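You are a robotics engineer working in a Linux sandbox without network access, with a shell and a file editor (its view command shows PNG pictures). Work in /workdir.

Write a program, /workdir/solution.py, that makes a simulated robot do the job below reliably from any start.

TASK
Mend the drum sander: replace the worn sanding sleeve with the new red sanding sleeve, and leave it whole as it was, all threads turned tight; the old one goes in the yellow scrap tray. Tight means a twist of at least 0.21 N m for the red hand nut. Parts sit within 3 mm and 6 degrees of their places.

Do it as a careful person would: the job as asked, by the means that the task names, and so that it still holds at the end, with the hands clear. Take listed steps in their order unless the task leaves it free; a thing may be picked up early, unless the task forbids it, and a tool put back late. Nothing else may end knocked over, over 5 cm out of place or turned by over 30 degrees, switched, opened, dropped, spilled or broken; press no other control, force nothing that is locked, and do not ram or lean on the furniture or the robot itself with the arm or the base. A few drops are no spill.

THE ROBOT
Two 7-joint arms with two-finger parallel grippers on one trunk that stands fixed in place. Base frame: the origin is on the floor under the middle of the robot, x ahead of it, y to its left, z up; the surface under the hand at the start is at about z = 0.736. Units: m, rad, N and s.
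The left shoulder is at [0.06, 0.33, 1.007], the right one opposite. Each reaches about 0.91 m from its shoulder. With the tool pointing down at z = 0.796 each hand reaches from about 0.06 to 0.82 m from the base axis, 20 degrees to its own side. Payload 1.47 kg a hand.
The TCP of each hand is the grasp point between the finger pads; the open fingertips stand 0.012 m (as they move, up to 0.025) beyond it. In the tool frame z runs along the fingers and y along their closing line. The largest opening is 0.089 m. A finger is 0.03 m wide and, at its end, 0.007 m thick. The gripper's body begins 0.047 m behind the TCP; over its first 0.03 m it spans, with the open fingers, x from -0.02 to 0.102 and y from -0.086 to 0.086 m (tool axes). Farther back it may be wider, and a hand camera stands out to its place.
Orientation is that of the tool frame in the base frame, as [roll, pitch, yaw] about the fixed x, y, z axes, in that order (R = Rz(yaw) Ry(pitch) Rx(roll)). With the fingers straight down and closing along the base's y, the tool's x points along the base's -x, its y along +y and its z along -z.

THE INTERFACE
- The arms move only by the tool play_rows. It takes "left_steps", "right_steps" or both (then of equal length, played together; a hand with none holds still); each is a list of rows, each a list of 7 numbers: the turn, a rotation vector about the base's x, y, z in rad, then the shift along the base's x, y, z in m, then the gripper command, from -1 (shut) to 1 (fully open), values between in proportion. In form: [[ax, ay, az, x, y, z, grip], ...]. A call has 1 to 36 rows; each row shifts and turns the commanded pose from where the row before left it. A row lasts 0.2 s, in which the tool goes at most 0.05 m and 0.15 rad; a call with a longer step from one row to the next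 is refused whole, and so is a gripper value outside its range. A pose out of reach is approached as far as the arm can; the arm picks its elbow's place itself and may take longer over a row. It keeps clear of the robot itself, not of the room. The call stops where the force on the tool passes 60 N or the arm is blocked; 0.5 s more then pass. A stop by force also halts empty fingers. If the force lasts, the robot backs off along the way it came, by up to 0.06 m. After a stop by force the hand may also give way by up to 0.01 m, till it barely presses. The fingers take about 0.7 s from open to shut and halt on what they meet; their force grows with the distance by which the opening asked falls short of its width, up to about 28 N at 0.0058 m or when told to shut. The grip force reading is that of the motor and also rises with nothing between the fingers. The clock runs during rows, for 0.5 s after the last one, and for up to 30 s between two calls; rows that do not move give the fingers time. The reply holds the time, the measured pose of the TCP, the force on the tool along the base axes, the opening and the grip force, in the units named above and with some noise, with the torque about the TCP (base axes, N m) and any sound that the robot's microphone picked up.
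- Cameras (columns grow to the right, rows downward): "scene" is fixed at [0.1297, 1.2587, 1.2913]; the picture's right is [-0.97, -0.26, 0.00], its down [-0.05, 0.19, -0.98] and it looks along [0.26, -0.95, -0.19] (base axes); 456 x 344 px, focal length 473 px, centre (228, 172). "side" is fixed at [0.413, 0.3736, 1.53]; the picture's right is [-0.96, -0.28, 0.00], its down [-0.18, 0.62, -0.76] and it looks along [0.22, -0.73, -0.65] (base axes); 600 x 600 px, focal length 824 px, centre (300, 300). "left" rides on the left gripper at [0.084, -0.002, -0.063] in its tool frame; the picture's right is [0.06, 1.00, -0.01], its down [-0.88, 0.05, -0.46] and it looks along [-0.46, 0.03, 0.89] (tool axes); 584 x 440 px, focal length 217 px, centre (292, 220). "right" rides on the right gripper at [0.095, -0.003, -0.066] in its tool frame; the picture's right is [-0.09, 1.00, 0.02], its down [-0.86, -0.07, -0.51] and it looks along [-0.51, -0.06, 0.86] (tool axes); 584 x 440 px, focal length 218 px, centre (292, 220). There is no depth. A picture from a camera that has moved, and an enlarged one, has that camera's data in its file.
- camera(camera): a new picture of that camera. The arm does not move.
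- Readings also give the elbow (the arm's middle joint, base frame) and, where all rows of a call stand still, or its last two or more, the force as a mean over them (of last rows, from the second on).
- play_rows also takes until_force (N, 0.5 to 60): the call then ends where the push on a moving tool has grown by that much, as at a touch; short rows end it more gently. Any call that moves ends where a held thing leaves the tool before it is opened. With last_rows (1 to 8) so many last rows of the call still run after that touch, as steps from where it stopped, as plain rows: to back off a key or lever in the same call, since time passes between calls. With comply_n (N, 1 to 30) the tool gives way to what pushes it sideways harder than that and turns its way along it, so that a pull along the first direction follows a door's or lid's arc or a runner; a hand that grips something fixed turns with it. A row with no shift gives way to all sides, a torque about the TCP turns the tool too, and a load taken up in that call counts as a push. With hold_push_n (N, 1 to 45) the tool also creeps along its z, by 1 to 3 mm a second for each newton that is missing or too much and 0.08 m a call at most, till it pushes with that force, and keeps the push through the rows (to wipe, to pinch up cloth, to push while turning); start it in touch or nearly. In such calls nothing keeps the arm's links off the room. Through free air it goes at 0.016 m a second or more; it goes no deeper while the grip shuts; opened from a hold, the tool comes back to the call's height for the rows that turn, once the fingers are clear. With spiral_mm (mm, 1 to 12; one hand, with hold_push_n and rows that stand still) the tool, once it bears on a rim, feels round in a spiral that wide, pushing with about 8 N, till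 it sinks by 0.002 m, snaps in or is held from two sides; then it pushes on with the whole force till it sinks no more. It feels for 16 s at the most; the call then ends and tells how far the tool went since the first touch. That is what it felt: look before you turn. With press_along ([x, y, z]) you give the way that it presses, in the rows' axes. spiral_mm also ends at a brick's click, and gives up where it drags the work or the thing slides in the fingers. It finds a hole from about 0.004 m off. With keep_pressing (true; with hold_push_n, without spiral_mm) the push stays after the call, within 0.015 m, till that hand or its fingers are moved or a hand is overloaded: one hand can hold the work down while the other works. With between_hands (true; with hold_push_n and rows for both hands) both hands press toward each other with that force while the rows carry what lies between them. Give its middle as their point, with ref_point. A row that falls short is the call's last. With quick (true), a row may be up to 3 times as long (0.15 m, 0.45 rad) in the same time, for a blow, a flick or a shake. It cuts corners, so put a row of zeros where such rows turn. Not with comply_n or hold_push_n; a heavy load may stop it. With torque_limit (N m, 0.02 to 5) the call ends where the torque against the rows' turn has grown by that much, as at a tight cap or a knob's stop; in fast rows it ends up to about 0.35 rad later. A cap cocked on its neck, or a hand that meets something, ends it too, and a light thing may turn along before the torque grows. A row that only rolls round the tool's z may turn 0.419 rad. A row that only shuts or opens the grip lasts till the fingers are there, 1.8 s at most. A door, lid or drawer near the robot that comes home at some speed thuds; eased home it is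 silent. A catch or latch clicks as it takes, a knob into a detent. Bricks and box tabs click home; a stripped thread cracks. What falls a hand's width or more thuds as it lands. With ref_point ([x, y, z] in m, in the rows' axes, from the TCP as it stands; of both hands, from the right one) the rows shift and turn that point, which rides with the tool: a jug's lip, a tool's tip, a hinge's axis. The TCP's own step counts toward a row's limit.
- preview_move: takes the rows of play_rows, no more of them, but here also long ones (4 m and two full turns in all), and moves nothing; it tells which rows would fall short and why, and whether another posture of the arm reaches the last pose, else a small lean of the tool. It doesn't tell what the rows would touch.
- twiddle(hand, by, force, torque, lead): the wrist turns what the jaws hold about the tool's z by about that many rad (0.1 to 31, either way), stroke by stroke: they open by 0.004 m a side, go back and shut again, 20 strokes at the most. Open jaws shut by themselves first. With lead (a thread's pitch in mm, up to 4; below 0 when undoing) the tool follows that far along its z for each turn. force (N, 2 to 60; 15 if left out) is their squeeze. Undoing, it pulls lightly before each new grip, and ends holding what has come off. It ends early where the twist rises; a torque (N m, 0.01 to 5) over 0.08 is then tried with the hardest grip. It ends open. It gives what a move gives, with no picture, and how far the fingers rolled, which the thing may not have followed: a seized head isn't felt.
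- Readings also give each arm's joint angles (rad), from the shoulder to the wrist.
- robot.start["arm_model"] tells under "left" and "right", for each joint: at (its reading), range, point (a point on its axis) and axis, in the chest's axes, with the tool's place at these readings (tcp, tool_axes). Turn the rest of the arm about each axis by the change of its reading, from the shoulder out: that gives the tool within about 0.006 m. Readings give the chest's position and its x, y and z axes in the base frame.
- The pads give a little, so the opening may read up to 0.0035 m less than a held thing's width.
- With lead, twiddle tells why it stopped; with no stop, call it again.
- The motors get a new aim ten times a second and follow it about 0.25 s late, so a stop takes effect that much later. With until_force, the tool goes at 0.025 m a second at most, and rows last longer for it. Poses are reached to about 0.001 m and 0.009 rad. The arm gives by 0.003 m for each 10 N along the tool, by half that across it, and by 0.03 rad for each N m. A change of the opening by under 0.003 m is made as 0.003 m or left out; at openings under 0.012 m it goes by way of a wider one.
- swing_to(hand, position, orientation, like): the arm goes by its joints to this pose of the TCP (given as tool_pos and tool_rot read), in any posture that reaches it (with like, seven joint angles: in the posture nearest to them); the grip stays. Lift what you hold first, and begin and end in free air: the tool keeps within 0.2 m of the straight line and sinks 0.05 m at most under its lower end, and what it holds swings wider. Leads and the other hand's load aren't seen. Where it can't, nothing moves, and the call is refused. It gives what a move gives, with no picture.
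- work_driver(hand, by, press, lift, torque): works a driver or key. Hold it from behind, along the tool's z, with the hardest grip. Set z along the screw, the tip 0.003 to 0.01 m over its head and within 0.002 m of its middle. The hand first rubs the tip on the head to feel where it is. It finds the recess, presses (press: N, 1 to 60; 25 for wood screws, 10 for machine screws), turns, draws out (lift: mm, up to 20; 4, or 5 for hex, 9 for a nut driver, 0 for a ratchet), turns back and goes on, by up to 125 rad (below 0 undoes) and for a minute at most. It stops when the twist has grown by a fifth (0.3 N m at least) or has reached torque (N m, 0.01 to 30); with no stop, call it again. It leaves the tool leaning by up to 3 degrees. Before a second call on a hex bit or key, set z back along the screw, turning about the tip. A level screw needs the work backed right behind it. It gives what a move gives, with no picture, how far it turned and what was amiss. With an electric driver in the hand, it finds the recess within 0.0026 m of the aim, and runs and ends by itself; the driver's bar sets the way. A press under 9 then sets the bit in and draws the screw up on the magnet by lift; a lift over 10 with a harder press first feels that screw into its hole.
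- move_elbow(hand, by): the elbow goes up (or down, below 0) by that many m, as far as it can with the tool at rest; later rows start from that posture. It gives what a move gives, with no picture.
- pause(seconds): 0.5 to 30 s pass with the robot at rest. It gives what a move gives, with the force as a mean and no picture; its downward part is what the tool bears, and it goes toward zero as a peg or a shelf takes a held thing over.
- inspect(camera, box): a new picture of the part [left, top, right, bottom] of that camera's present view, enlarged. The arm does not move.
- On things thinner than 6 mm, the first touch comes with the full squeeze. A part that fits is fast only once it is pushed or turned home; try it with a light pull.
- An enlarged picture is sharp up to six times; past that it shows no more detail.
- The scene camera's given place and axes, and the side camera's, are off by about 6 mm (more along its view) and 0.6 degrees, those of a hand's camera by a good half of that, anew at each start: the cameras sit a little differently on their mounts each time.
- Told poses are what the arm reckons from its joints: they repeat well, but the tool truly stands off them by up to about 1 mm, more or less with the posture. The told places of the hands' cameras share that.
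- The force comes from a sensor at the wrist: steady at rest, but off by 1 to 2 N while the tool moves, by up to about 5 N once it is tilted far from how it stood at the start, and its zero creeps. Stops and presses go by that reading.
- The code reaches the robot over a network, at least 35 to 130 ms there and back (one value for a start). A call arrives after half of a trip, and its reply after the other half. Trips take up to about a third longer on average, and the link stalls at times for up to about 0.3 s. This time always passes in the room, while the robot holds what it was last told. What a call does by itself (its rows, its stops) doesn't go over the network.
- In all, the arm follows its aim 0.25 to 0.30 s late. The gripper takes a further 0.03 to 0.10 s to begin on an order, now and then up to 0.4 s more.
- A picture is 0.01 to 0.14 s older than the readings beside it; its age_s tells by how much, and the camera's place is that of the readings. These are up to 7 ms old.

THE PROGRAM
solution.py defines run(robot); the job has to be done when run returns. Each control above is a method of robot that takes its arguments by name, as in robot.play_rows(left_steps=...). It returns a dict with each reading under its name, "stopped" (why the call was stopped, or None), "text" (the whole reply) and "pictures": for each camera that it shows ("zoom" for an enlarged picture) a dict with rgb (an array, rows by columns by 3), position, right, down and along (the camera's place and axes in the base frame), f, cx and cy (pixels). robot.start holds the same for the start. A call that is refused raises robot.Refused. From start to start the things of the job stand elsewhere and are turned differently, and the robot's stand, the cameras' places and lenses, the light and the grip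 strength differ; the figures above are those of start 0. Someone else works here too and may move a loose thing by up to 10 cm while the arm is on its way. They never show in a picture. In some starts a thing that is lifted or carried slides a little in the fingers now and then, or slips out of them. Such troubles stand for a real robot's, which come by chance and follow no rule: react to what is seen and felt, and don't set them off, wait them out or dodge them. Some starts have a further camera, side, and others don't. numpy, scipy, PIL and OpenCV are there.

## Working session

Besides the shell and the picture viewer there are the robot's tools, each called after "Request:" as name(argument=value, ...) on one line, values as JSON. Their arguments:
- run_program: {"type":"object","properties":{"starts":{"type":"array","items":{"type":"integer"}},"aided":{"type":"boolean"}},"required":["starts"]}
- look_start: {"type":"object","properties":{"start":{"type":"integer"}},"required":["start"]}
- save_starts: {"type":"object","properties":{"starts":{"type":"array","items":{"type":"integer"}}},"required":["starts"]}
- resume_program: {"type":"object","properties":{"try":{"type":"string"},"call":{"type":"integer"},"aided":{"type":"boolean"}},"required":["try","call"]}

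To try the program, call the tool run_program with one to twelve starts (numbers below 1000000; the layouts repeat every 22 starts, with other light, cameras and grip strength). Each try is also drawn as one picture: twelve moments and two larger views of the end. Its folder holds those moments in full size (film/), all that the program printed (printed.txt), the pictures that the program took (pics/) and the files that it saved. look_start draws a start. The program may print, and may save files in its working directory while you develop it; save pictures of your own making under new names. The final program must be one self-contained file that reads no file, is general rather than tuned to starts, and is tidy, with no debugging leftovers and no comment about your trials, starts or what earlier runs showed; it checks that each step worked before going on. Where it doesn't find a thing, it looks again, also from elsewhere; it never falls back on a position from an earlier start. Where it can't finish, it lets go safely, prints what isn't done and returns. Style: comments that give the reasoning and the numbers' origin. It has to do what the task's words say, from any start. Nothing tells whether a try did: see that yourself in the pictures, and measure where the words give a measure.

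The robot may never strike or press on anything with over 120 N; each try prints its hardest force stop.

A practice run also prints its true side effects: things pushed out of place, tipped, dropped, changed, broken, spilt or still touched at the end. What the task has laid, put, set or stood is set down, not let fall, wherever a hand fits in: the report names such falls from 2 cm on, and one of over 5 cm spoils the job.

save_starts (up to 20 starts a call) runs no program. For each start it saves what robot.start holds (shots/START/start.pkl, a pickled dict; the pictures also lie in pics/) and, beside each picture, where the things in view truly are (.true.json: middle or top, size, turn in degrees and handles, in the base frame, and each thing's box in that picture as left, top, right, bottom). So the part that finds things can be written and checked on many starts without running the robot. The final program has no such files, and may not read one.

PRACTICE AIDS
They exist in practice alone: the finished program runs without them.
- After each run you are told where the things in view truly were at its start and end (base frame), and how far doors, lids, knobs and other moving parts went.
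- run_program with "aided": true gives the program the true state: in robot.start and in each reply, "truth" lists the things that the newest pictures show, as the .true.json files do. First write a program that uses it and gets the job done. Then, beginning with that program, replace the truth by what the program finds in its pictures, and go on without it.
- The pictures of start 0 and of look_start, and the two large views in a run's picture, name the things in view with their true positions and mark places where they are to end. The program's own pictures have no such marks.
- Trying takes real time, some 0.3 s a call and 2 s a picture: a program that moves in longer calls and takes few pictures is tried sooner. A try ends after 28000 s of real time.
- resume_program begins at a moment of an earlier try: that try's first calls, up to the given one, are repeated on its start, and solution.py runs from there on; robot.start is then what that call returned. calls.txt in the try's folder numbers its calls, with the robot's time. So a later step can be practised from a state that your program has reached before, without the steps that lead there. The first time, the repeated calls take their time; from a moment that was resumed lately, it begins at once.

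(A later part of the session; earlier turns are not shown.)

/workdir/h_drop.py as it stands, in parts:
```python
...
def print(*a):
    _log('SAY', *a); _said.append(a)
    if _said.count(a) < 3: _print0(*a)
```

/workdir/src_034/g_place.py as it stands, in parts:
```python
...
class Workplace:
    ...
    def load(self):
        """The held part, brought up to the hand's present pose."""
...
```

Request:
run_program(starts=[162,163,164,165,166,167,168,169,170,171,172])

```text
start 162: the program ran to its end; ended at 1074 s after 614 calls; force stops 0; side effects: none; picture: runs/034_start162/film.png
truly, at the start (base frame, m): steel flange middle [0.668, 0.009, 0.761], turned -86.0 degrees; steel flange middle [0.668, 0.009, 0.826], turned -86.0 degrees; small brush wheel middle [0.668, 0.009, 0.865], turned -86.0 degrees; thick washer middle [0.668, 0.009, 0.883], turned -86.0 degrees; red sanding sleeve middle [0.59, -0.08, 0.764], turned 175.0 degrees; red hand nut middle [0.668, 0.009, 0.897], turned -86.0 degrees; worn sanding sleeve middle [0.668, 0.009, 0.793], turned -86.0 degrees; yellow scrap tray top [0.686, -0.29, 0.74], turned -100.0 degrees; water bottle middle [0.447, -0.411, 0.799], turned -54.0 degrees
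truly, at the end (base frame, m): steel flange middle [0.668, 0.009, 0.761], turned -86.0 degrees; steel flange middle [0.668, 0.009, 0.826], turned -85.0 degrees; small brush wheel middle [0.669, 0.009, 0.865], turned -86.0 degrees; thick washer middle [0.669, 0.009, 0.883], turned -86.0 degrees; red sanding sleeve middle [0.669, 0.009, 0.793], turned 178.0 degrees; red hand nut middle [0.668, 0.009, 0.897], turned -70.0 degrees; worn sanding sleeve middle [0.684, -0.292, 0.768], turned -111.0 degrees; yellow scrap tray top [0.686, -0.29, 0.74], turned -100.0 degrees; wood stain tin middle [0.625, 0.224, 0.795], turned -160.0 degrees
The new sleeve is on, the nut is tight and the old sleeve is in the tray.

start 163: the program ran to its end; ended at 985 s after 553 calls; force stops 0; side effects: none; picture: runs/034_start163/film.png
truly, at the start (base frame, m): steel flange middle [0.686, -0.038, 0.765], turned -85.0 degrees; steel flange middle [0.686, -0.038, 0.83], turned -85.0 degrees; small brush wheel middle [0.686, -0.038, 0.869], turned -85.0 degrees; thick washer middle [0.686, -0.038, 0.888], turned -85.0 degrees; red sanding sleeve middle [0.581, -0.183, 0.768], turned 136.0 degrees; red hand nut middle [0.686, -0.038, 0.904], turned 33.0 degrees; worn sanding sleeve middle [0.686, -0.038, 0.797], turned -85.0 degrees; yellow scrap tray top [0.707, -0.283, 0.744], turned -90.0 degrees
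truly, at the end (base frame, m): steel flange middle [0.685, -0.038, 0.765], turned -86.0 degrees; steel flange middle [0.686, -0.038, 0.83], turned -85.0 degrees; small brush wheel middle [0.685, -0.039, 0.869], turned -84.0 degrees; thick washer middle [0.686, -0.038, 0.888], turned -83.0 degrees; red sanding sleeve middle [0.687, -0.038, 0.797], turned 146.0 degrees; red hand nut middle [0.686, -0.038, 0.901], turned -137.0 degrees; worn sanding sleeve middle [0.707, -0.283, 0.773], turned -106.0 degrees; yellow scrap tray top [0.707, -0.283, 0.744], turned -90.0 degrees
The new sleeve is on, the nut is tight and the old sleeve is in the tray.

start 164: the program ran to its end; ended at 869 s after 482 calls; force stops 0; side effects: none; picture: runs/034_start164/film.png
truly, at the start (base frame, m): steel flange middle [0.682, -0.101, 0.764], turned -96.0 degrees; steel flange middle [0.682, -0.101, 0.827], turned -96.0 degrees; brass spacer middle [0.682, -0.101, 0.84], turned -96.0 degrees; small brush wheel middle [0.682, -0.101, 0.865], turned -96.0 degrees; thick washer middle [0.682, -0.101, 0.884], turned -96.0 degrees; red sanding sleeve middle [0.742, -0.201, 0.768], turned -64.0 degrees; red hand nut middle [0.682, -0.101, 0.897], turned -96.0 degrees; worn sanding sleeve middle [0.682, -0.101, 0.795], turned -96.0 degrees; yellow scrap tray top [0.575, -0.228, 0.744], turned 17.0 degrees; wood stain tin middle [0.584, 0.101, 0.799], turned 114.0 degrees; yellow scrap tray middle [0.575, -0.228, 0.754], turned 17.0 degrees
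truly, at the end (base frame, m): steel flange middle [0.682, -0.101, 0.764], turned -95.0 degrees; steel flange middle [0.682, -0.101, 0.827], turned -95.0 degrees; brass spacer middle [0.682, -0.101, 0.84], turned -95.0 degrees; small brush wheel middle [0.682, -0.101, 0.865], turned -95.0 degrees; thick washer middle [0.682, -0.101, 0.884], turned -112.0 degrees; red sanding sleeve middle [0.682, -0.1, 0.795], turned -70.0 degrees; red hand nut middle [0.682, -0.101, 0.897], turned -70.0 degrees; worn sanding sleeve middle [0.575, -0.228, 0.771], turned -105.0 degrees; yellow scrap tray top [0.576, -0.228, 0.744], turned 17.0 degrees; wood stain tin middle [0.584, 0.101, 0.799], turned 114.0 degrees; yellow scrap tray middle [0.576, -0.228, 0.754], turned 17.0 degrees
The new sleeve is on, the nut is tight and the old sleeve is in the tray.

start 165: the program ran to its end; ended at 883 s after 497 calls; force stops 1, the hardest at 60 N; side effects: none; picture: runs/034_start165/film.png
truly, at the start (base frame, m): steel flange middle [0.686, -0.129, 0.772], turned -99.0 degrees; steel flange middle [0.686, -0.129, 0.835], turned -99.0 degrees; small brush wheel middle [0.686, -0.129, 0.874], turned -99.0 degrees; thick washer middle [0.686, -0.129, 0.892], turned -99.0 degrees; red sanding sleeve middle [0.755, -0.249, 0.775], turned 172.0 degrees; red hand nut middle [0.686, -0.129, 0.905], turned -99.0 degrees; worn sanding sleeve middle [0.686, -0.129, 0.803], turned -99.0 degrees; yellow scrap tray top [0.483, -0.219, 0.752], turned 53.0 degrees; wood stain tin middle [0.503, -0.485, 0.807], turned 23.0 degrees; yellow scrap tray middle [0.483, -0.219, 0.762], turned 53.0 degrees; water bottle middle [0.604, 0.007, 0.811], turned -21.0 degrees
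truly, at the end (base frame, m): steel flange middle [0.687, -0.129, 0.772], turned -98.0 degrees; steel flange middle [0.686, -0.13, 0.835], turned -85.0 degrees; small brush wheel middle [0.687, -0.129, 0.874], turned -90.0 degrees; thick washer middle [0.687, -0.129, 0.892], turned -98.0 degrees; red sanding sleeve middle [0.687, -0.129, 0.803], turned 163.0 degrees; red hand nut middle [0.686, -0.129, 0.905], turned -149.0 degrees; worn sanding sleeve middle [0.482, -0.22, 0.779], turned -102.0 degrees; yellow scrap tray top [0.483, -0.219, 0.752], turned 53.0 degrees; water bottle middle [0.604, 0.007, 0.811], turned -21.0 degrees; yellow scrap tray middle [0.483, -0.219, 0.762], turned 53.0 degrees
brush wheel: the fingers did not get it; trying again
The new sleeve is on, the nut is tight and the old sleeve is in the tray.

start 166: the program ran to its end; ended at 906 s after 494 calls; force stops 0; side effects: none; picture: runs/034_start166/film.png
truly, at the start (base frame, m): steel flange middle [0.667, -0.118, 0.767], turned -93.0 degrees; steel flange middle [0.667, -0.118, 0.834], turned -93.0 degrees; brass spacer middle [0.667, -0.118, 0.848], turned -93.0 degrees; small brush wheel middle [0.667, -0.119, 0.875], turned -93.0 degrees; thick washer middle [0.667, -0.119, 0.895], turned -93.0 degrees; red sanding sleeve middle [0.617, -0.211, 0.77], turned -114.0 degrees; red hand nut middle [0.667, -0.118, 0.909], turned -93.0 degrees; worn sanding sleeve middle [0.667, -0.118, 0.8], turned -93.0 degrees; yellow scrap tray top [0.655, -0.413, 0.745], turned -98.0 degrees
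truly, at the end (base frame, m): steel flange middle [0.668, -0.119, 0.767], turned -93.0 degrees; steel flange middle [0.668, -0.118, 0.834], turned -92.0 degrees; brass spacer middle [0.668, -0.118, 0.848], turned -90.0 degrees; small brush wheel middle [0.667, -0.119, 0.875], turned -92.0 degrees; thick washer middle [0.668, -0.119, 0.895], turned -91.0 degrees; red sanding sleeve middle [0.668, -0.118, 0.8], turned -105.0 degrees; red hand nut middle [0.667, -0.118, 0.909], turned 12.0 degrees; worn sanding sleeve middle [0.655, -0.413, 0.774], turned -120.0 degrees; yellow scrap tray top [0.655, -0.413, 0.745], turned -98.0 degrees
hand nut: the fingers did not get it; trying again
The new sleeve is on, the nut is tight and the old sleeve is in the tray.

start 167: the program ran to its end; ended at 913 s after 503 calls; force stops 0; side effects: none; picture: runs/034_start167/film.png
truly, at the start (base frame, m): steel flange middle [0.676, -0.189, 0.757], turned -88.0 degrees; steel flange middle [0.676, -0.189, 0.824], turned -88.0 degrees; small brush wheel middle [0.676, -0.189, 0.864], turned -88.0 degrees; thick washer middle [0.676, -0.189, 0.883], turned -88.0 degrees; red sanding sleeve middle [0.577, -0.22, 0.76], turned 13.0 degrees; red hand nut middle [0.676, -0.189, 0.897], turned 16.0 degrees; worn sanding sleeve middle [0.676, -0.189, 0.79], turned -88.0 degrees; yellow scrap tray top [0.666, -0.472, 0.735], turned -88.0 degrees; wood stain tin middle [0.603, 0.038, 0.79], turned 32.0 degrees; small spray bottle middle [0.444, -0.4, 0.844], turned 118.0 degrees
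truly, at the end (base frame, m): steel flange middle [0.676, -0.189, 0.757], turned -88.0 degrees; steel flange middle [0.676, -0.188, 0.824], turned -11.0 degrees; small brush wheel middle [0.675, -0.189, 0.864], turned -89.0 degrees; thick washer middle [0.676, -0.189, 0.883], turned -90.0 degrees; red sanding sleeve middle [0.676, -0.189, 0.79], turned 14.0 degrees; red hand nut middle [0.676, -0.189, 0.897], turned 176.0 degrees; worn sanding sleeve middle [0.667, -0.472, 0.764], turned 141.0 degrees; yellow scrap tray top [0.666, -0.473, 0.735], turned -88.0 degrees; wood stain tin middle [0.603, 0.038, 0.79], turned 32.0 degrees; small spray bottle middle [0.444, -0.4, 0.844], turned 118.0 degrees
flange: it slipped out of the fingers; trying again
The new sleeve is on, the nut is tight and the old sleeve is in the tray.

start 168: the program ran to its end; ended at 920 s after 527 calls; force stops 0; side effects: none; picture: runs/034_start168/film.png
truly, at the start (base frame, m): steel flange middle [0.696, -0.214, 0.755], turned -92.0 degrees; steel flange middle [0.696, -0.214, 0.818], turned -92.0 degrees; brass spacer middle [0.696, -0.214, 0.832], turned -92.0 degrees; small brush wheel middle [0.696, -0.214, 0.857], turned -92.0 degrees; thick washer middle [0.696, -0.214, 0.875], turned -92.0 degrees; red sanding sleeve middle [0.527, -0.221, 0.758], turned -113.0 degrees; red hand nut middle [0.696, -0.214, 0.89], turned -115.0 degrees; worn sanding sleeve middle [0.696, -0.214, 0.786], turned -92.0 degrees; yellow scrap tray top [0.691, -0.507, 0.735], turned -89.0 degrees
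truly, at the end (base frame, m): steel flange middle [0.696, -0.214, 0.755], turned -92.0 degrees; steel flange middle [0.696, -0.214, 0.818], turned -107.0 degrees; brass spacer middle [0.697, -0.214, 0.832], turned -93.0 degrees; small brush wheel middle [0.696, -0.214, 0.857], turned -92.0 degrees; thick washer middle [0.696, -0.214, 0.875], turned -92.0 degrees; red sanding sleeve middle [0.697, -0.214, 0.786], turned -132.0 degrees; red hand nut middle [0.696, -0.214, 0.888], turned 18.0 degrees; worn sanding sleeve middle [0.692, -0.507, 0.762], turned -117.0 degrees; yellow scrap tray top [0.691, -0.507, 0.735], turned -89.0 degrees
The new sleeve is on, the nut is tight and the old sleeve is in the tray.

start 169: the program ran to its end; ended at 925 s after 528 calls; force stops 0; side effects: none; picture: runs/034_start169/film.png
truly, at the start (base frame, m): steel flange middle [0.663, -0.1, 0.764], turned -96.0 degrees; steel flange middle [0.663, -0.1, 0.829], turned -96.0 degrees; brass spacer middle [0.663, -0.1, 0.843], turned -96.0 degrees; small brush wheel middle [0.663, -0.1, 0.868], turned -96.0 degrees; thick washer middle [0.663, -0.1, 0.887], turned -96.0 degrees; red sanding sleeve middle [0.5, -0.224, 0.768], turned 75.0 degrees; red hand nut middle [0.663, -0.1, 0.901], turned -96.0 degrees; worn sanding sleeve middle [0.663, -0.1, 0.796], turned -96.0 degrees; yellow scrap tray top [0.642, -0.351, 0.743], turned -79.0 degrees
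truly, at the end (base frame, m): steel flange middle [0.663, -0.1, 0.764], turned -96.0 degrees; steel flange middle [0.663, -0.1, 0.829], turned -111.0 degrees; brass spacer middle [0.662, -0.1, 0.843], turned -104.0 degrees; small brush wheel middle [0.662, -0.099, 0.868], turned -91.0 degrees; thick washer middle [0.662, -0.1, 0.887], turned -26.0 degrees; red sanding sleeve middle [0.664, -0.099, 0.796], turned 82.0 degrees; red hand nut middle [0.663, -0.1, 0.901], turned -143.0 degrees; worn sanding sleeve middle [0.642, -0.352, 0.772], turned -122.0 degrees; yellow scrap tray top [0.642, -0.351, 0.743], turned -79.0 degrees; yellow scrap tray middle [0.642, -0.351, 0.755], turned -79.0 degrees
washer: it slipped out of the fingers; trying again
washer: it slipped out of the fingers; trying again
The new sleeve is on, the nut is tight and the old sleeve is in the tray.

start 170: the program ran to its end; ended at 983 s after 532 calls; force stops 0; side effects: none; picture: runs/034_start170/film.png
truly, at the start (base frame, m): steel flange middle [0.657, -0.172, 0.762], turned -93.0 degrees; steel flange middle [0.657, -0.172, 0.828], turned -93.0 degrees; small brush wheel middle [0.657, -0.172, 0.869], turned -93.0 degrees; thick washer middle [0.657, -0.172, 0.888], turned -93.0 degrees; red sanding sleeve middle [0.582, -0.078, 0.765], turned -33.0 degrees; red hand nut middle [0.657, -0.172, 0.902], turned -93.0 degrees; worn sanding sleeve middle [0.657, -0.172, 0.795], turned -93.0 degrees; yellow scrap tray top [0.658, -0.425, 0.74], turned -90.0 degrees; glue bottle middle [0.467, -0.377, 0.824], turned 84.0 degrees; water bottle middle [0.504, -0.24, 0.799], turned 77.0 degrees
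truly, at the end (base frame, m): steel flange middle [0.658, -0.172, 0.762], turned -94.0 degrees; steel flange middle [0.658, -0.172, 0.828], turned -94.0 degrees; small brush wheel middle [0.657, -0.172, 0.869], turned -92.0 degrees; thick washer middle [0.658, -0.172, 0.888], turned -92.0 degrees; red sanding sleeve middle [0.657, -0.172, 0.795], turned -41.0 degrees; red hand nut middle [0.657, -0.172, 0.902], turned -152.0 degrees; worn sanding sleeve middle [0.659, -0.425, 0.769], turned 167.0 degrees; yellow scrap tray top [0.659, -0.425, 0.74], turned -90.0 degrees; water bottle middle [0.504, -0.24, 0.799], turned 77.0 degrees; glue bottle middle [0.467, -0.377, 0.824], turned 84.0 degrees; leaflet middle [0.86, -0.152, 0.862], turned -95.0 degrees
new sleeve: it is not where it was; trying again
spacer: it slipped out of the fingers; trying again
The new sleeve is on, the nut is tight and the old sleeve is in the tray.

start 171: the program ran to its end; ended at 854 s after 492 calls; force stops 0; side effects: none; picture: runs/034_start171/film.png
truly, at the start (base frame, m): steel flange middle [0.645, -0.027, 0.772], turned -91.0 degrees; steel flange middle [0.645, -0.027, 0.835], turned -91.0 degrees; small brush wheel middle [0.645, -0.027, 0.874], turned -91.0 degrees; thick washer middle [0.645, -0.027, 0.892], turned -91.0 degrees; red sanding sleeve middle [0.65, 0.084, 0.775], turned 5.0 degrees; red hand nut middle [0.645, -0.027, 0.905], turned -91.0 degrees; worn sanding sleeve middle [0.645, -0.027, 0.803], turned -91.0 degrees; yellow scrap tray top [0.614, -0.294, 0.752], turned -100.0 degrees
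truly, at the end (base frame, m): steel flange middle [0.645, -0.027, 0.772], turned -91.0 degrees; steel flange middle [0.645, -0.027, 0.835], turned -91.0 degrees; small brush wheel middle [0.645, -0.027, 0.874], turned -91.0 degrees; thick washer middle [0.646, -0.027, 0.892], turned -91.0 degrees; red sanding sleeve middle [0.645, -0.027, 0.803], turned 72.0 degrees; red hand nut middle [0.645, -0.027, 0.905], turned 164.0 degrees; worn sanding sleeve middle [0.613, -0.296, 0.779], turned -115.0 degrees; yellow scrap tray top [0.614, -0.294, 0.752], turned -100.0 degrees; leaflet middle [0.843, 0.069, 0.887], turned -97.0 degrees
The new sleeve is on, the nut is tight and the old sleeve is in the tray.

start 172: the program ran to its end; ended at 887 s after 494 calls; force stops 0; side effects: none; picture: runs/034_start172/film.png
truly, at the start (base frame, m): steel flange middle [0.671, -0.109, 0.774], turned -91.0 degrees; steel flange middle [0.671, -0.109, 0.842], turned -91.0 degrees; small brush wheel middle [0.671, -0.109, 0.882], turned -91.0 degrees; thick washer middle [0.671, -0.109, 0.901], turned -91.0 degrees; red sanding sleeve middle [0.637, -0.204, 0.778], turned 83.0 degrees; red hand nut middle [0.671, -0.109, 0.916], turned 76.0 degrees; worn sanding sleeve middle [0.671, -0.109, 0.808], turned -91.0 degrees; yellow scrap tray top [0.582, -0.347, 0.753], turned -86.0 degrees; wood stain tin middle [0.584, 0.065, 0.808], turned -75.0 degrees
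truly, at the end (base frame, m): steel flange middle [0.672, -0.109, 0.774], turned -77.0 degrees; steel flange middle [0.671, -0.109, 0.842], turned -84.0 degrees; small brush wheel middle [0.671, -0.108, 0.882], turned -91.0 degrees; thick washer middle [0.672, -0.109, 0.901], turned -99.0 degrees; red sanding sleeve middle [0.672, -0.109, 0.808], turned 128.0 degrees; red hand nut middle [0.671, -0.109, 0.916], turned 153.0 degrees; worn sanding sleeve middle [0.582, -0.347, 0.782], turned -112.0 degrees; yellow scrap tray top [0.582, -0.347, 0.753], turned -86.0 degrees; wood stain tin middle [0.584, 0.065, 0.808], turned -75.0 degrees; yellow scrap tray middle [0.582, -0.347, 0.763], turned -86.0 degrees
washer: it slipped out of the fingers; trying again
The new sleeve is on, the nut is tight and the old sleeve is in the tray.
```

```bash
cd /workdir; grep -v -E "^[0-9]+ [0-9.]+ s (play_rows|inspect|camera|swing_to|preview_move)$" runs/034_start165/calls.txt; ls runs/034_start165/pics | grep png | tr '\n' ' ' | sed 's/.png//g'; echo; cat src/e_arm.py | sed -n 60,260p
```

```text
000_left 000_right 000_scene 000_side 005_right 007_right 009_right 011_right 014_right 016_right 018_right 020_right 023_right 025_zoom 030_right 033_right 037_right 042_zoom 047_zoom 052_zoom 060_zoom 066_zoom 073_zoom 079_zoom 089_zoom 099_zoom 109_zoom 118_zoom 128_zoom 137_zoom 144_zoom 148_zoom 156_zoom 173_zoom 178_zoom 185_zoom 195_zoom 199_zoom 206_zoom 215_zoom 219_zoom 226_zoom 236_zoom 240_zoom 247_zoom 262_zoom 266_right 267_zoom 274_zoom 275_right 279_zoom 291_zoom 295_zoom 300_zoom 306_zoom 310_zoom 318_zoom 322_zoom 329_zoom 332_zoom 339_zoom 345_zoom 351_zoom 355_zoom 358_zoom 361_zoom 367_zoom 373_zoom 386_zoom 389_zoom 394_zoom 399_zoom 403_zoom 406_zoom 411_zoom 416_zoom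 423_zoom 427_zoom 431_zoom 437_zoom 442_zoom 447_zoom 451_zoom 455_zoom 459_zoom 465_zoom 470_zoom 477_zoom 483_zoom 491_zoom 501_zoom 506_zoom 516_zoom 525_zoom 537_zoom 544_zoom 
        seeds = np.broadcast_arrays(facing + swing, 0.3, -swing, 2.0, 0.0,
                                    1.0 - 1.3 * lean_of(rots), wrapped(facing - heading_of(rots)))
        return self.follow(np.transpose(seeds), goals, rounds=25)


class Arm:
    """One arm: its latest readings and its moves.

    Rows are steps from the commanded pose, so that is kept as aim; the
    measured pose, tool, scatters round it by half a millimetre.
    """

    def __init__(self, robot, side):
        self.robot, self.side = robot, side
        self.chain = Chain(robot.start, side)
        self.asked_opening = WIDEST
        self.least_opening = 0.0  # under this, what was held is gone
        self._read(robot.start)

    def _read(self, reply, aim=None):
        """Take in a reply; returns why the arm stopped early, if it did."""
        def reading(name):
            return np.array(reply[f"{self.side}_{name}"])

        self.tool = Pose(reading("tool_pos"),
                         Rotation.from_euler("xyz", reading("tool_rot")).as_matrix())
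        self.force, self.moment = reading("contact_force"), reading("moment")
        self.opening, self.squeeze = float(reading("gripper_width")), float(reading("grasp_force"))
        self.joints = reading("joint angles")
        stop = reply.get("stopped") or ("out of reach" if "out of reach" in reply["text"] else None)
        self.aim = self.tool if stop or aim is None else aim
        empty = self.opening < self.least_opening or self.squeeze < 1.5
        if self.least_opening and (empty or "left the tool" in str(stop)):
            raise Dropped("it slipped out of the fingers")
        return stop

    def play(self, poses, **options):
        """Go through the poses; returns why the arm stopped early, if it did."""
        grip = 2 * self.asked_opening / WIDEST - 1
        for first in range(0, len(poses), 36):
            part = poses[first:first + 36]
            rows = [np.r_[turn_between(a.rot, b.rot), b.pos - a.pos, grip].tolist()
                    for a, b in zip([self.aim] + part, part)]
            try:
                reply = self.robot.play_rows(**{f"{self.side}_steps": rows}, **options)
            except self.robot.Refused as refusal:
                raise Trouble(str(refusal)) from refusal
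            stop = self._read(reply, part[-1])
            if stop:
                return stop
        return None

    def go(self, goal):
        """Move straight through free air."""
        for _ in range(3):
            stop = self.play(line(self.aim, goal) + [goal])
            if stop:
                raise Trouble(stop)
            if length(self.tool.pos - goal.pos) < 1.5 * MM:
                return
            self.aim = self.tool

    def swing(self, goal, posture):
        """Move through free air by the joints, into a chosen posture; tells
        whether the robot found a way."""
        try:
            reply = self.robot.swing_to(
                hand=self.side, position=goal.pos.tolist(), like=posture.tolist(),
                orientation=Rotation.from_matrix(goal.rot).as_euler("xyz").tolist())
        except self.robot.Refused:
            return False
        stop = self._read(reply, goal)
        if stop:
            raise Trouble(stop)
        return True

    def settle(self, goal, tolerance=(0.5, 0.5, 1.0)):
        """Go to a pose, and try to come within so many mm along each axis."""
        self.go(goal)
        for _ in range(6):
            error = self.tool.pos - goal.pos
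            if length(error / tolerance) < MM:
                break
            self.aim = self.aim.shifted(0.5 * error)
            self.go(goal)

    def feel(self, height, force=4.0):
        """Take the TCP straight up or down to a height, or until something
        resists; tells whether it did.

        The reading wavers by 1 to 2 N in motion, so a stop counts only if it
        comes again at the same place.
        """
        start, last = self.aim, None
        for _ in range(5):
            end = start.shifted((height - start.pos[2]) * UP)
            stop = self.play(line(self.aim, end, step=0.004), until_force=force)
            if not stop:
                return False
            if "as was asked" not in stop:
                raise Trouble(stop)
            self.aim = start.shifted((self.tool.pos[2] - start.pos[2]) * UP)
            if last is not None and abs(self.tool.pos[2] - last) < 0.5 * MM:
                break
            last = self.tool.pos[2]
        return True

    def feel_round(self, force):
        """Push down and search in a spiral for the place where it sinks in."""
        self.play([self.aim] * 5, hold_push_n=force, press_along=[0, 0, -1], spiral_mm=3)
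        self.aim = self.tool

    def set_fingers(self, opening):
        self.asked_opening, self.least_opening = min(opening, WIDEST), 0.0
        self.play([self.aim] * 2)


class Camera:
    """The camera on an arm's hand."""

    def __init__(self, robot, arm):
        self.robot, self.arm = robot, arm
        self.first = View(robot.start["pictures"][arm.side], arm.tool, arm.opening)
        self.place = self.first.tool.to_own(self.first.told.pos)
        self.error, self.white = np.zeros(6), None

    def _view(self, picture):
        view = View(picture, self.arm.tool, self.arm.opening)
        view.calibrate(self.error)
        view.white = self.white
        return view

    def calibrate(self, views):
        self.arm.set_fingers(0.06)
        finger_view = self.look_closely(self.arm.tool.pos, 0.055)
        self.arm.set_fingers(0.0)
        self.error = bracket_error(views, finger_view)
        # Most of what the hand sees is the grey table.
        self.white = np.median([view.rgb[::4, ::4] for view in views], axis=(0, 1, 2))
        for view in views:
            view.calibrate(self.error)
            view.white = self.white

    def tool_for(self, place, heading=0.0, lean=33 * DEG):
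        """The tool pose for a place of the camera; at this lean it looks straight down."""
        rot = attitude(heading, lean)
        return Pose(place - rot @ self.place, rot)

    def would_see(self, tool, points):
        """Which points a picture from a tool pose would show, with the fingers as they are."""
        self.first.opening = self.arm.opening
        return self.first.sees(self.first.tool.to_base(tool.to_own(points)))

    def look(self):
        return self._view(self.robot.camera(camera=self.arm.side)["pictures"][self.arm.side])

    def look_closely(self, middle, radius):
        """An enlarged picture of a ball of room."""
        tool, first = self.arm.tool, self.first
        ball = middle + radius * np.vstack([UPRIGHT, -UPRIGHT]) @ tool.rot.T
        pixels = first.project(first.tool.to_base(tool.to_own(ball)))
        half = first.size / 2 * np.clip((np.ptp(pixels, axis=0) / first.size).max(), 1 / 6, 0.9)
        centre = np.clip(pixels.mean(axis=0), half, first.size - half)
        box = [int(edge) for edge in np.r_[centre - half, centre + half]]
        return self._view(self.robot.inspect(camera=self.arm.side, box=box)["pictures"]["zoom"])
```

View /workdir/runs/034_start165/film.png

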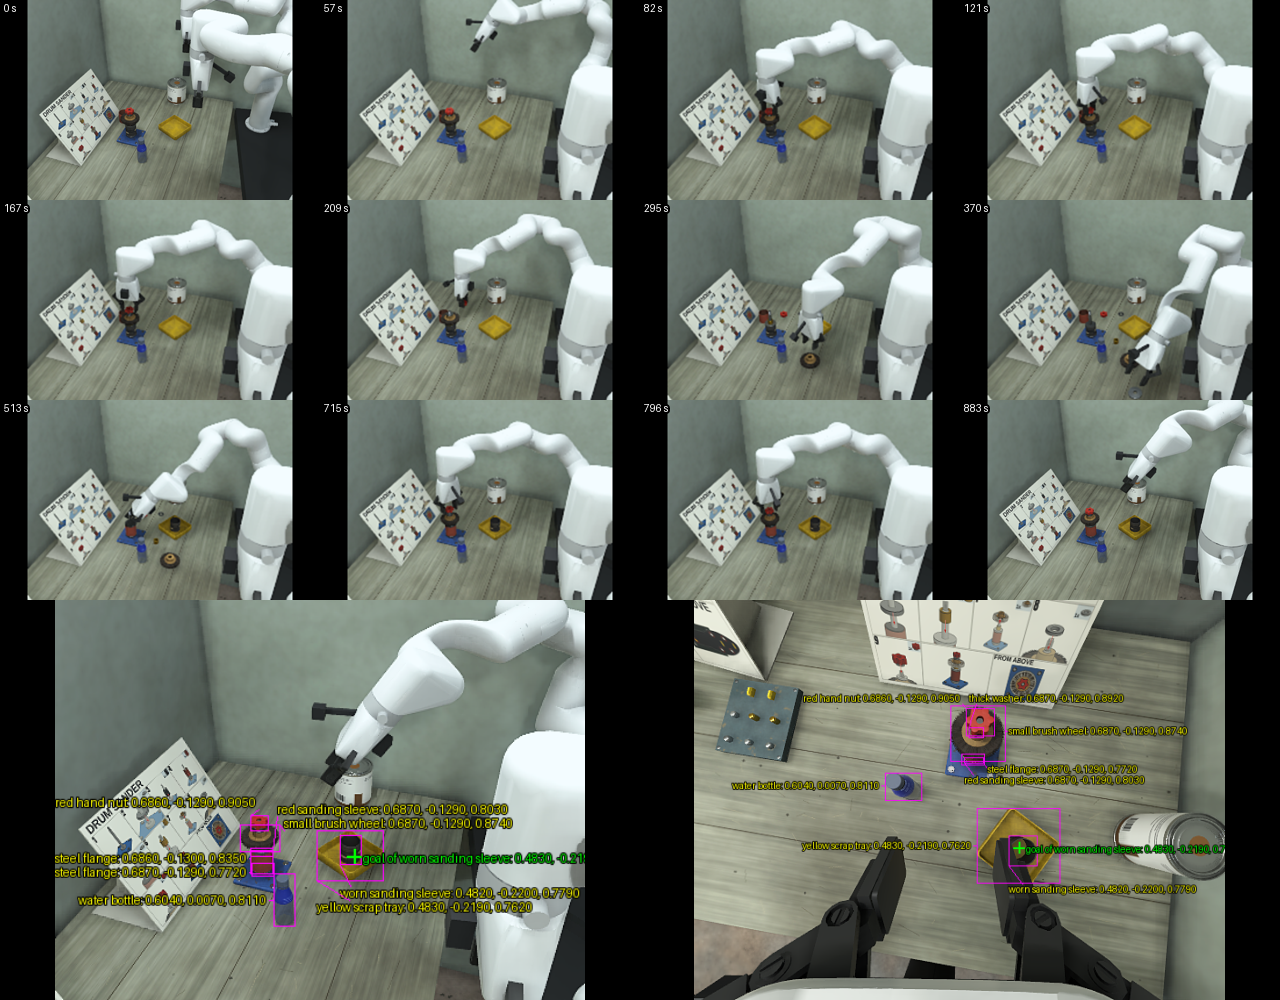

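```bash
cd /workdir && python3 - <<'E'
from PIL import Image, ImageDraw
import os,json,numpy as np
ns=[367,373,386,389,394,399]
W=420
M=Image.new('RGB',(W*3,320*2))
for k,n in enumerate(ns):
    im=Image.open(f'runs/034_start165/pics/{n:03d}_zoom.png').convert('RGB'); im.thumbnail((W,W)); ImageDraw.Draw(im).text((4,4),str(n),fill=(255,255,0)); M.paste(im,((k%3)*W,(k//3)*320))
    print(n,np.round(json.load(open(f'runs/034_start165/pics/{n:03d}_zoom.json'))['position'],3))
M.save('pics/m165.png')
pics=sorted(f for f in os.listdir('runs/034_start165/pics') if f.endswith('png') and not f.startswith('000'))
L=open('runs/034_start165/calls.txt').read().split('\n')
idx=[i for i,l in enumerate(L) if l.endswith(('inspect','camera'))]
a=idx[pics.index('373_zoom.png')]; b=idx[pics.index('386_zoom.png')]
print(len(idx),len(pics)); print('; '.join(L[a-2:b+1]))
E
```

```text
367 [ 0.773 -0.105  1.024]
373 [0.539 0.071 0.94 ]
386 [ 0.55  -0.122  1.11 ]
389 [0.445 0.061 1.109]
394 [0.506 0.109 0.941]
399 [0.507 0.109 0.938]
92 92
327 571.0 s swing_to; 328 572.0 s play_rows; 329 572.0 s inspect; 330 573.2 s play_rows; 331 574.2 s play_rows; 332 575.2 s play_rows; 333 580.0 s play_rows; 334 581.5 s play_rows; 335 582.9 s play_rows; 336 586.9 s play_rows; 337 588.3 s play_rows; 338 589.6 s play_rows; 339 590.7 s play_rows; 340 592.8 s swing_to; 341 594.6 s play_rows; 342 594.7 s inspect
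```

View /workdir/pics/m165.png

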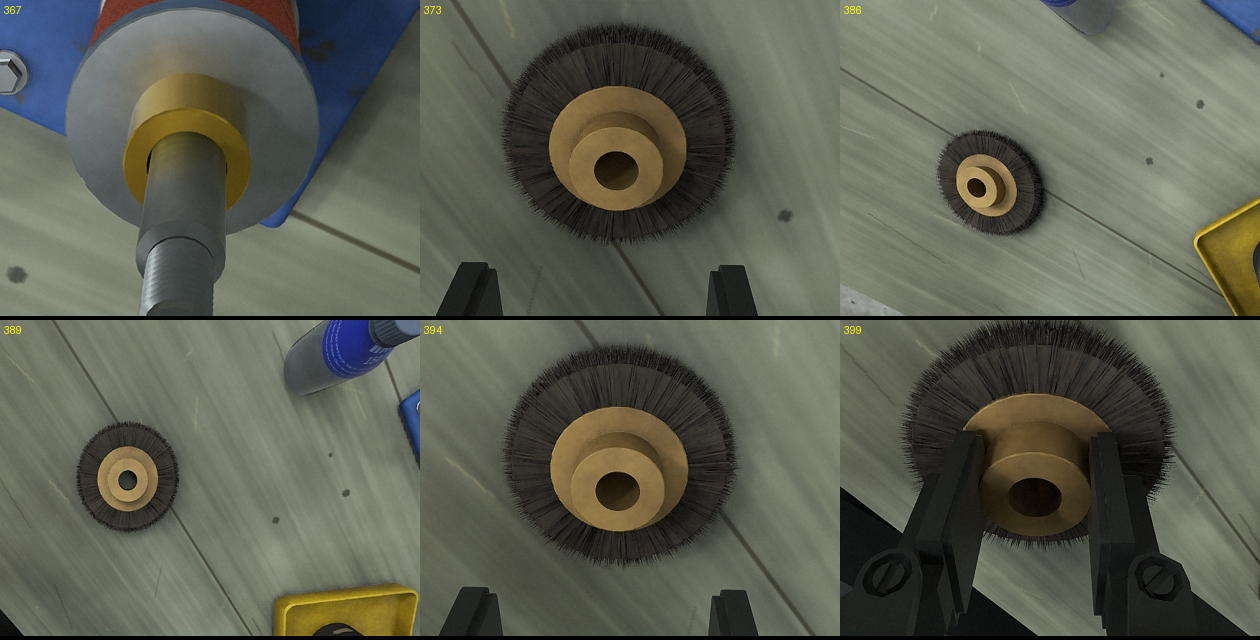

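```bash
cd /workdir && cat > solution.py <<'E'
def run(robot):
    s = robot.start
    print(s.get("stopped"), s["time"], s["right_tool_pos"], s["right_contact_force"], s["right_gripper_width"])
E
python3 - <<'E'
L=[l.split() for l in open('/workdir/runs/034_start165/calls.txt') if l[0].isdigit()]
t=0;out=[]
for l in L:
    d=float(l[1])-t;t=float(l[1]); out.append(f"{l[0]}:{'LOOK' if l[3] in('inspect','camera') else ('sw' if l[3]=='swing_to' else '')+'%.1f'%d}")
print(' '.join(out[150:]))
E
```

```text
151:4.7 152:1.0 153:1.3 154:4.6 155:LOOK 156:1.1 157:1.3 158:sw1.3 159:1.4 160:1.0 161:3.8 162:1.2 163:3.8 164:LOOK 165:2.7 166:sw1.8 167:1.4 168:LOOK 169:1.2 170:4.6 171:1.1 172:1.2 173:4.6 174:LOOK 175:1.4 176:sw1.4 177:1.2 178:1.1 179:4.8 180:1.4 181:4.8 182:LOOK 183:2.9 184:sw2.2 185:1.6 186:LOOK 187:1.2 188:4.7 189:1.0 190:1.3 191:4.6 192:LOOK 193:1.5 194:1.3 195:sw2.2 196:1.2 197:1.1 198:5.2 199:1.4 200:5.0 201:LOOK 202:3.0 203:sw2.2 204:2.4 205:LOOK 206:1.2 207:4.8 208:1.0 209:1.3 210:4.6 211:LOOK 212:1.2 213:1.6 214:sw2.3 215:1.8 216:1.0 217:1.0 218:1.0 219:1.1 220:7.8 221:0.8 222:1.2 223:7.8 224:0.8 225:LOOK 226:1.8 227:sw1.6 228:1.0 229:LOOK 230:LOOK 231:1.2 232:4.7 233:1.1 234:1.2 235:4.4 236:LOOK 237:LOOK 238:1.5 239:sw2.6 240:1.0 241:LOOK 242:1.1 243:1.1 244:1.0 245:1.0 246:1.0 247:1.0 248:1.0 249:4.8 250:1.3 251:4.8 252:LOOK 253:2.2 254:sw1.2 255:1.0 256:LOOK 257:1.3 258:1.0 259:1.0 260:1.5 261:LOOK 262:7.6 263:1.2 264:7.9 265:0.8 266:LOOK 267:1.1 268:sw3.0 269:2.0 270:LOOK 271:1.1 272:5.5 273:1.2 274:1.0 275:1.7 276:4.9 277:LOOK 278:2.1 279:sw1.5 280:1.0 281:LOOK 282:1.1 283:1.1 284:1.0 285:1.0 286:1.0 287:1.4 288:LOOK 289:2.1 290:1.1 291:LOOK 292:8.4 293:1.1 294:1.2 295:1.2 296:5.2 297:LOOK 298:1.3 299:1.9 300:1.0 301:sw2.4 302:1.0 303:LOOK 304:1.1 305:4.8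 306:1.2 307:4.9 308:LOOK 309:2.1 310:sw2.3 311:1.2 312:LOOK 313:1.1 314:1.4 315:LOOK 316:2.0 317:1.1 318:LOOK 319:5.2 320:1.2 321:1.4 322:1.2 323:4.8 324:LOOK 325:1.3 326:1.8 327:sw1.3 328:1.0 329:LOOK 330:1.2 331:1.0 332:1.0 333:4.8 334:1.5 335:1.4 336:4.0 337:1.4 338:1.3 339:1.1 340:sw2.1 341:1.8 342:LOOK 343:sw2.3 344:1.8 345:LOOK 346:9.2 347:sw2.0 348:1.0 349:LOOK 350:1.1 351:4.8 352:1.5 353:4.8 354:LOOK 355:1.9 356:sw2.4 357:1.8 358:LOOK 359:1.2 360:1.4 361:LOOK 362:3.5 363:1.7 364:4.0 365:LOOK 366:1.1 367:2.0 368:sw2.1 369:1.8 370:LOOK 371:1.1 372:5.3 373:1.1 374:1.0 375:1.2 376:4.9 377:LOOK 378:2.1 379:sw1.9 380:1.2 381:LOOK 382:1.2 383:1.0 384:1.4 385:LOOK 386:2.2 387:1.2 388:1.2 389:2.3 390:LOOK 391:1.3 392:1.8 393:sw1.2 394:1.5 395:LOOK 396:1.3 397:4.8 398:1.5 399:4.8 400:LOOK 401:3.2 402:sw1.4 403:1.2 404:LOOK 405:1.3 406:1.7 407:0.8 408:LOOK 409:1.4 410:1.1 411:1.2 412:LOOK 413:4.1 414:1.2 415:3.7 416:1.2 417:LOOK 418:4.0 419:1.2 420:3.8 421:1.2 422:LOOK 423:4.0 424:1.0 425:1.0 426:1.2 427:3.4 428:1.3 429:LOOK 430:3.9 431:1.5 432:3.4 433:1.2 434:LOOK 435:4.0 436:1.0 437:1.0 438:1.1 439:1.4 440:3.4 441:1.2 442:LOOK 443:3.9 444:1.0 445:1.1 446:1.0 447:1.0 448:1.0 449:1.4 450:3.4 451:1.2 452:LOOK 453:4.0 454:1.7 455:3.4 456:1.2 457:LOOK 458:4.0 459:1.0 460:1.0 461:1.1 462:1.4 463:8.6 464:4.8 465:2.0 466:LOOK 467:3.9 468:1.0 469:1.0 470:1.5 471:8.6 472:4.0 473:2.0 474:LOOK 475:3.9 476:1.1 477:1.0 478:1.0 479:1.0 480:1.0 481:1.0 482:1.1 483:1.5 484:7.2 485:1.5 486:LOOK 487:4.2 488:1.8 489:5.5 490:1.2 491:1.2 492:1.2 493:LOOK 494:2.2 495:1.1 496:sw3.3 497:1.0
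```

Request:
resume_program(try="034_start165", call=334)

```text
start 165: the program ran to its end; ended at 581 s after 0 calls; force stops 1, the hardest at 60 N; side effects: the hand isn't clear of sp wheel; picture: runs/035_start165/film.png
truly, at the start (base frame, m): steel flange middle [0.686, -0.129, 0.772], turned -99.0 degrees; steel flange middle [0.686, -0.129, 0.835], turned -99.0 degrees; small brush wheel middle [0.686, -0.129, 0.874], turned -99.0 degrees; thick washer middle [0.686, -0.129, 0.892], turned -99.0 degrees; red sanding sleeve middle [0.755, -0.249, 0.775], turned 172.0 degrees; red hand nut middle [0.686, -0.129, 0.905], turned -99.0 degrees; worn sanding sleeve middle [0.686, -0.129, 0.803], turned -99.0 degrees; yellow scrap tray top [0.483, -0.219, 0.752], turned 53.0 degrees; wood stain tin middle [0.503, -0.485, 0.807], turned 23.0 degrees; glue bottle middle [0.613, 0.054, 0.835], turned 5.0 degrees; yellow scrap tray middle [0.483, -0.219, 0.762], turned 53.0 degrees
truly, at the end (base frame, m): steel flange middle [0.687, -0.129, 0.772], turned -98.0 degrees; steel flange middle [0.686, -0.13, 0.835], turned -85.0 degrees; brass spacer middle [0.687, -0.129, 0.848], turned -99.0 degrees; small brush wheel middle [0.441, 0.048, 0.764], turned -63.0 degrees; thick washer middle [0.571, -0.331, 0.75], turned -117.0 degrees; red sanding sleeve middle [0.687, -0.129, 0.803], turned 163.0 degrees; red hand nut middle [0.66, -0.3, 0.758], turned -12.0 degrees; worn sanding sleeve middle [0.482, -0.22, 0.779], turned -102.0 degrees; yellow scrap tray top [0.483, -0.219, 0.752], turned 53.0 degrees; glue bottle middle [0.613, 0.054, 0.835], turned 5.0 degrees; yellow scrap tray middle [0.483, -0.219, 0.762], turned 53.0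 degrees; short silver stud middle [0.699, 0.317, 0.763], turned -99.0 degrees; long gold stud middle [0.755, 0.308, 0.766], turned -99.0 degrees; short silver stud middle [0.706, 0.364, 0.763], turned -99.0 degrees; leaflet middle [0.915, -0.124, 0.874], turned -99.0 degrees
None 581.5 [0.4801, 0.0003, 0.7914] [0.3, 0.8, 0.4] 0.0
```

Request:
resume_program(try="034_start165", call=275)

```text
start 165: the program ran to its end; ended at 485 s after 0 calls; force stops 0; side effects: sp flange1 is still touched; picture: runs/036_start165/film.png
truly, at the start (base frame, m): steel flange middle [0.686, -0.129, 0.772], turned -99.0 degrees; steel flange middle [0.686, -0.129, 0.835], turned -99.0 degrees; small brush wheel middle [0.686, -0.129, 0.874], turned -99.0 degrees; thick washer middle [0.686, -0.129, 0.892], turned -99.0 degrees; red sanding sleeve middle [0.755, -0.249, 0.775], turned 172.0 degrees; red hand nut middle [0.686, -0.129, 0.905], turned -99.0 degrees; worn sanding sleeve middle [0.686, -0.129, 0.803], turned -99.0 degrees; yellow scrap tray top [0.483, -0.219, 0.752], turned 53.0 degrees; glue bottle middle [0.613, 0.054, 0.835], turned 5.0 degrees; yellow scrap tray middle [0.483, -0.219, 0.762], turned 53.0 degrees
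truly, at the end (base frame, m): steel flange middle [0.686, -0.129, 0.772], turned -99.0 degrees; rubber drum middle [0.687, -0.129, 0.804], turned -99.0 degrees; steel flange middle [0.44, 0.161, 0.752], turned -64.0 degrees; brass spacer middle [0.561, -0.11, 0.757], turned -168.0 degrees; small brush wheel middle [0.481, 0.0, 0.764], turned -63.0 degrees; thick washer middle [0.571, -0.331, 0.75], turned -117.0 degrees; red sanding sleeve middle [0.687, -0.129, 0.803], turned -176.0 degrees; red hand nut middle [0.66, -0.3, 0.758], turned -12.0 degrees; worn sanding sleeve middle [0.482, -0.22, 0.779], turned -102.0 degrees; yellow scrap tray top [0.483, -0.219, 0.752], turned 53.0 degrees; glue bottle middle [0.613, 0.054, 0.835], turned 5.0 degrees; short silver stud middle [0.699, 0.317, 0.763], turned -99.0 degrees; short silver stud middle [0.706, 0.364, 0.763], turned -99.0 degrees; long gold stud middle [0.755, 0.308, 0.766], turned -99.0 degrees; short silver stud middle [0.713, 0.41, 0.763], turned -99.0 degrees; long gold stud middle [0.762, 0.355, 0.766], turned -99.0 degrees
None 484.7 [0.439, 0.1593, 0.7753] [-0.9, 1.0, -0.2] 0.0536
```

```bash
cd /workdir && python3 - <<'E'
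import re,glob,numpy as np
rows=[]
for f in sorted(glob.glob('runs/025*/log.txt')+glob.glob('runs/033*/log.txt')+glob.glob('runs/016*/log.txt')):
    L=open(f).read().split('\n')
    def P(l):
        m=re.search(r' p \[(.*?)\] h(\S+) l(\S+) F \[(.*?)\] Mz \S+ w(\S+) g(\S+)',l)
        return m and (np.array(m[1].split(),float),float(m[3]),np.array(m[4].split(),float),float(m[5]))
    for i,l in enumerate(L):
        if 'take>grasp>set_fingers' in l and P(l):
            p,lean,F,w=P(l); b=P(L[i-1])
            t=[P(x) for x in L[max(0,i-9):i] if 'come_down_on>feel' in x and 'asked' in x]
            if t and p[2]<800 and w>20: rows.append((f[5:17],round(w),lean,round(b[0][2]-t[-1][0][2],1),round(p[2]-b[0][2],1),b[2][2],F[2],b[3]))
for r in sorted(rows,key=lambda r:(r[1]>45,r[3])): print(*r)
E
```

```text
033_start145 26 -20.0 -7.1 -0.1 -0.1 0.0 40.0
033_start158 26 37.0 -0.1 0.6 0.7 3.0 40.0
033_start145 33 60.0 1.4 0.0 0.6 0.8 47.3
016_start40/ 33 -0.0 1.8 0.1 -0.2 -0.1 45.9
016_start44/ 32 -0.0 1.9 -0.1 0.2 0.2 46.8
016_start47/ 31 0.0 1.9 -0.1 0.5 0.4 44.8
025_start112 31 0.0 1.9 -0.1 0.1 0.2 45.2
025_start115 33 0.0 1.9 0.0 -2.3 -1.8 45.9
016_start46/ 32 3.0 2.0 0.0 -0.1 -0.2 46.3
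016_start52/ 32 3.0 2.0 -0.1 0.2 0.3 45.6
016_start61/ 32 3.0 2.0 -0.1 0.3 0.3 45.2
025_start116 33 -0.0 2.0 -0.2 0.6 0.5 46.9
025_start121 32 0.0 2.0 0.0 0.2 0.3 44.5
033_start145 33 0.0 2.0 0.0 -0.8 -0.7 46.5
033_start161 32 0.0 2.0 0.0 0.4 0.8 45.3
016_start42/ 31 -0.0 2.1 -0.1 -0.2 0.0 45.2
025_start110 32 0.0 2.1 -0.1 1.1 1.2 46.8
025_start111 33 0.0 2.1 -0.1 -0.1 0.0 47.7
025_start113 31 0.0 2.1 0.0 0.1 0.0 44.9
025_start118 32 3.0 2.1 -0.1 -0.3 -0.1 45.4
025_start119 32 3.0 2.1 -0.1 -0.4 -0.3 46.1
033_start144 33 0.0 2.1 0.9 -0.1 0.2 48.4
033_start156 31 -0.0 2.1 -0.1 0.4 0.7 45.2
016_start41/ 31 -0.0 2.2 0.0 -0.6 -0.6 44.9
016_start45/ 33 0.0 2.2 0.0 -0.1 0.0 47.7
016_start46/ 32 0.0 2.2 0.0 -0.1 -0.1 45.6
016_start58/ 31 0.0 2.2 0.0 0.1 0.3 44.8
016_start61/ 32 -0.0 2.2 0.0 0.4 0.4 44.8
025_start111 33 0.0 2.2 0.0 0.2 0.2 47.7
025_start115 33 -0.0 2.2 0.0 -1.5 -1.8 47.3
025_start120 31 -0.0 2.2 -0.1 -0.4 -0.3 44.4
016_start43/ 32 0.0 2.3 0.1 0.4 0.3 46.1
033_start149 31 0.0 2.3 0.0 0.1 0.1 44.9
033_start156 31 3.0 2.3 0.0 -0.1 0.5 46.4
033_start158 33 -0.0 2.3 0.1 0.8 0.9 45.9
016_start53/ 32 3.0 2.4 -0.1 0.0 0.1 45.1
025_start111 33 -9.0 2.4 0.0 0.3 0.3 47.7
025_start117 32 -0.0 2.4 -0.1 -0.2 0.0 45.2
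025_start114 33 0.0 2.7 0.0 -0.6 -0.4 46.0
025_start112 53 39.0 2.8 0.1 0.5 0.4 68.6
016_start46/ 53 39.0 2.9 0.2 0.0 0.3 68.5
025_start115 56 39.0 2.9 0.2 -2.2 -2.3 70.5
025_start117 54 39.0 2.9 0.0 0.1 0.4 69.2
025_start121 54 39.0 2.9 0.2 0.0 0.3 67.7
016_start41/ 52 39.0 3.0 0.0 -0.8 -0.6 68.0
016_start43/ 54 39.0 3.0 0.1 0.2 0.3 69.4
016_start44/ 56 39.0 3.0 0.0 0.2 0.2 71.6
016_start45/ 57 39.0 3.0 0.0 0.0 0.8 72.0
016_start52/ 55 39.0 3.0 -0.1 0.5 0.3 68.7
025_start111 56 39.0 3.0 0.1 -0.1 -0.1 72.5
025_start113 52 39.0 3.0 0.0 0.3 0.1 67.7
025_start114 56 39.0 3.0 0.0 -1.2 -1.3 69.9
033_start149 54 39.0 3.0 0.1 -0.2 0.4 68.3
016_start42/ 54 39.0 3.1 0.2 -0.7 -0.7 68.7
016_start53/ 54 39.0 3.1 0.1 1.3 1.5 68.9
016_start61/ 54 39.0 3.1 0.2 0.3 0.2 68.0
025_start119 54 39.0 3.1 0.0 0.2 0.2 68.8
033_start144 57 39.0 3.1 0.0 -0.1 -0.2 72.0
033_start145 55 39.0 3.1 0.0 -1.3 -1.0 70.5
033_start145 55 39.0 3.1 0.0 -0.6 -0.7 70.0
033_start156 53 39.0 3.1 0.0 0.4 0.4 68.8
016_start44/ 56 44.0 3.2 0.1 -0.1 0.2 71.3
016_start47/ 52 39.0 3.2 0.1 0.5 0.7 68.8
016_start58/ 53 39.0 3.2 0.2 0.5 0.5 68.0
025_start110 56 39.0 3.2 -0.1 0.6 0.7 71.5
016_start61/ 54 39.0 3.3 0.0 0.8 0.9 68.0
025_start116 56 39.0 3.3 0.0 2.3 1.9 70.0
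025_start118 55 39.0 3.3 0.0 1.0 1.0 68.8
025_start120 53 39.0 3.3 0.0 -0.6 -0.5 68.0
025_start121 53 39.0 3.3 0.0 -0.1 0.6 68.0
016_start40/ 57 39.0 3.4 -0.1 -0.1 -0.1 71.1
016_start41/ 53 39.0 3.4 0.0 -0.7 -0.6 68.4
033_start158 56 39.0 3.4 0.0 1.2 1.1 69.9
033_start161 54 39.0 3.4 0.2 0.2 0.7 69.2
025_start111 56 37.0 3.6 -0.1 -0.2 -0.2 71.9
```

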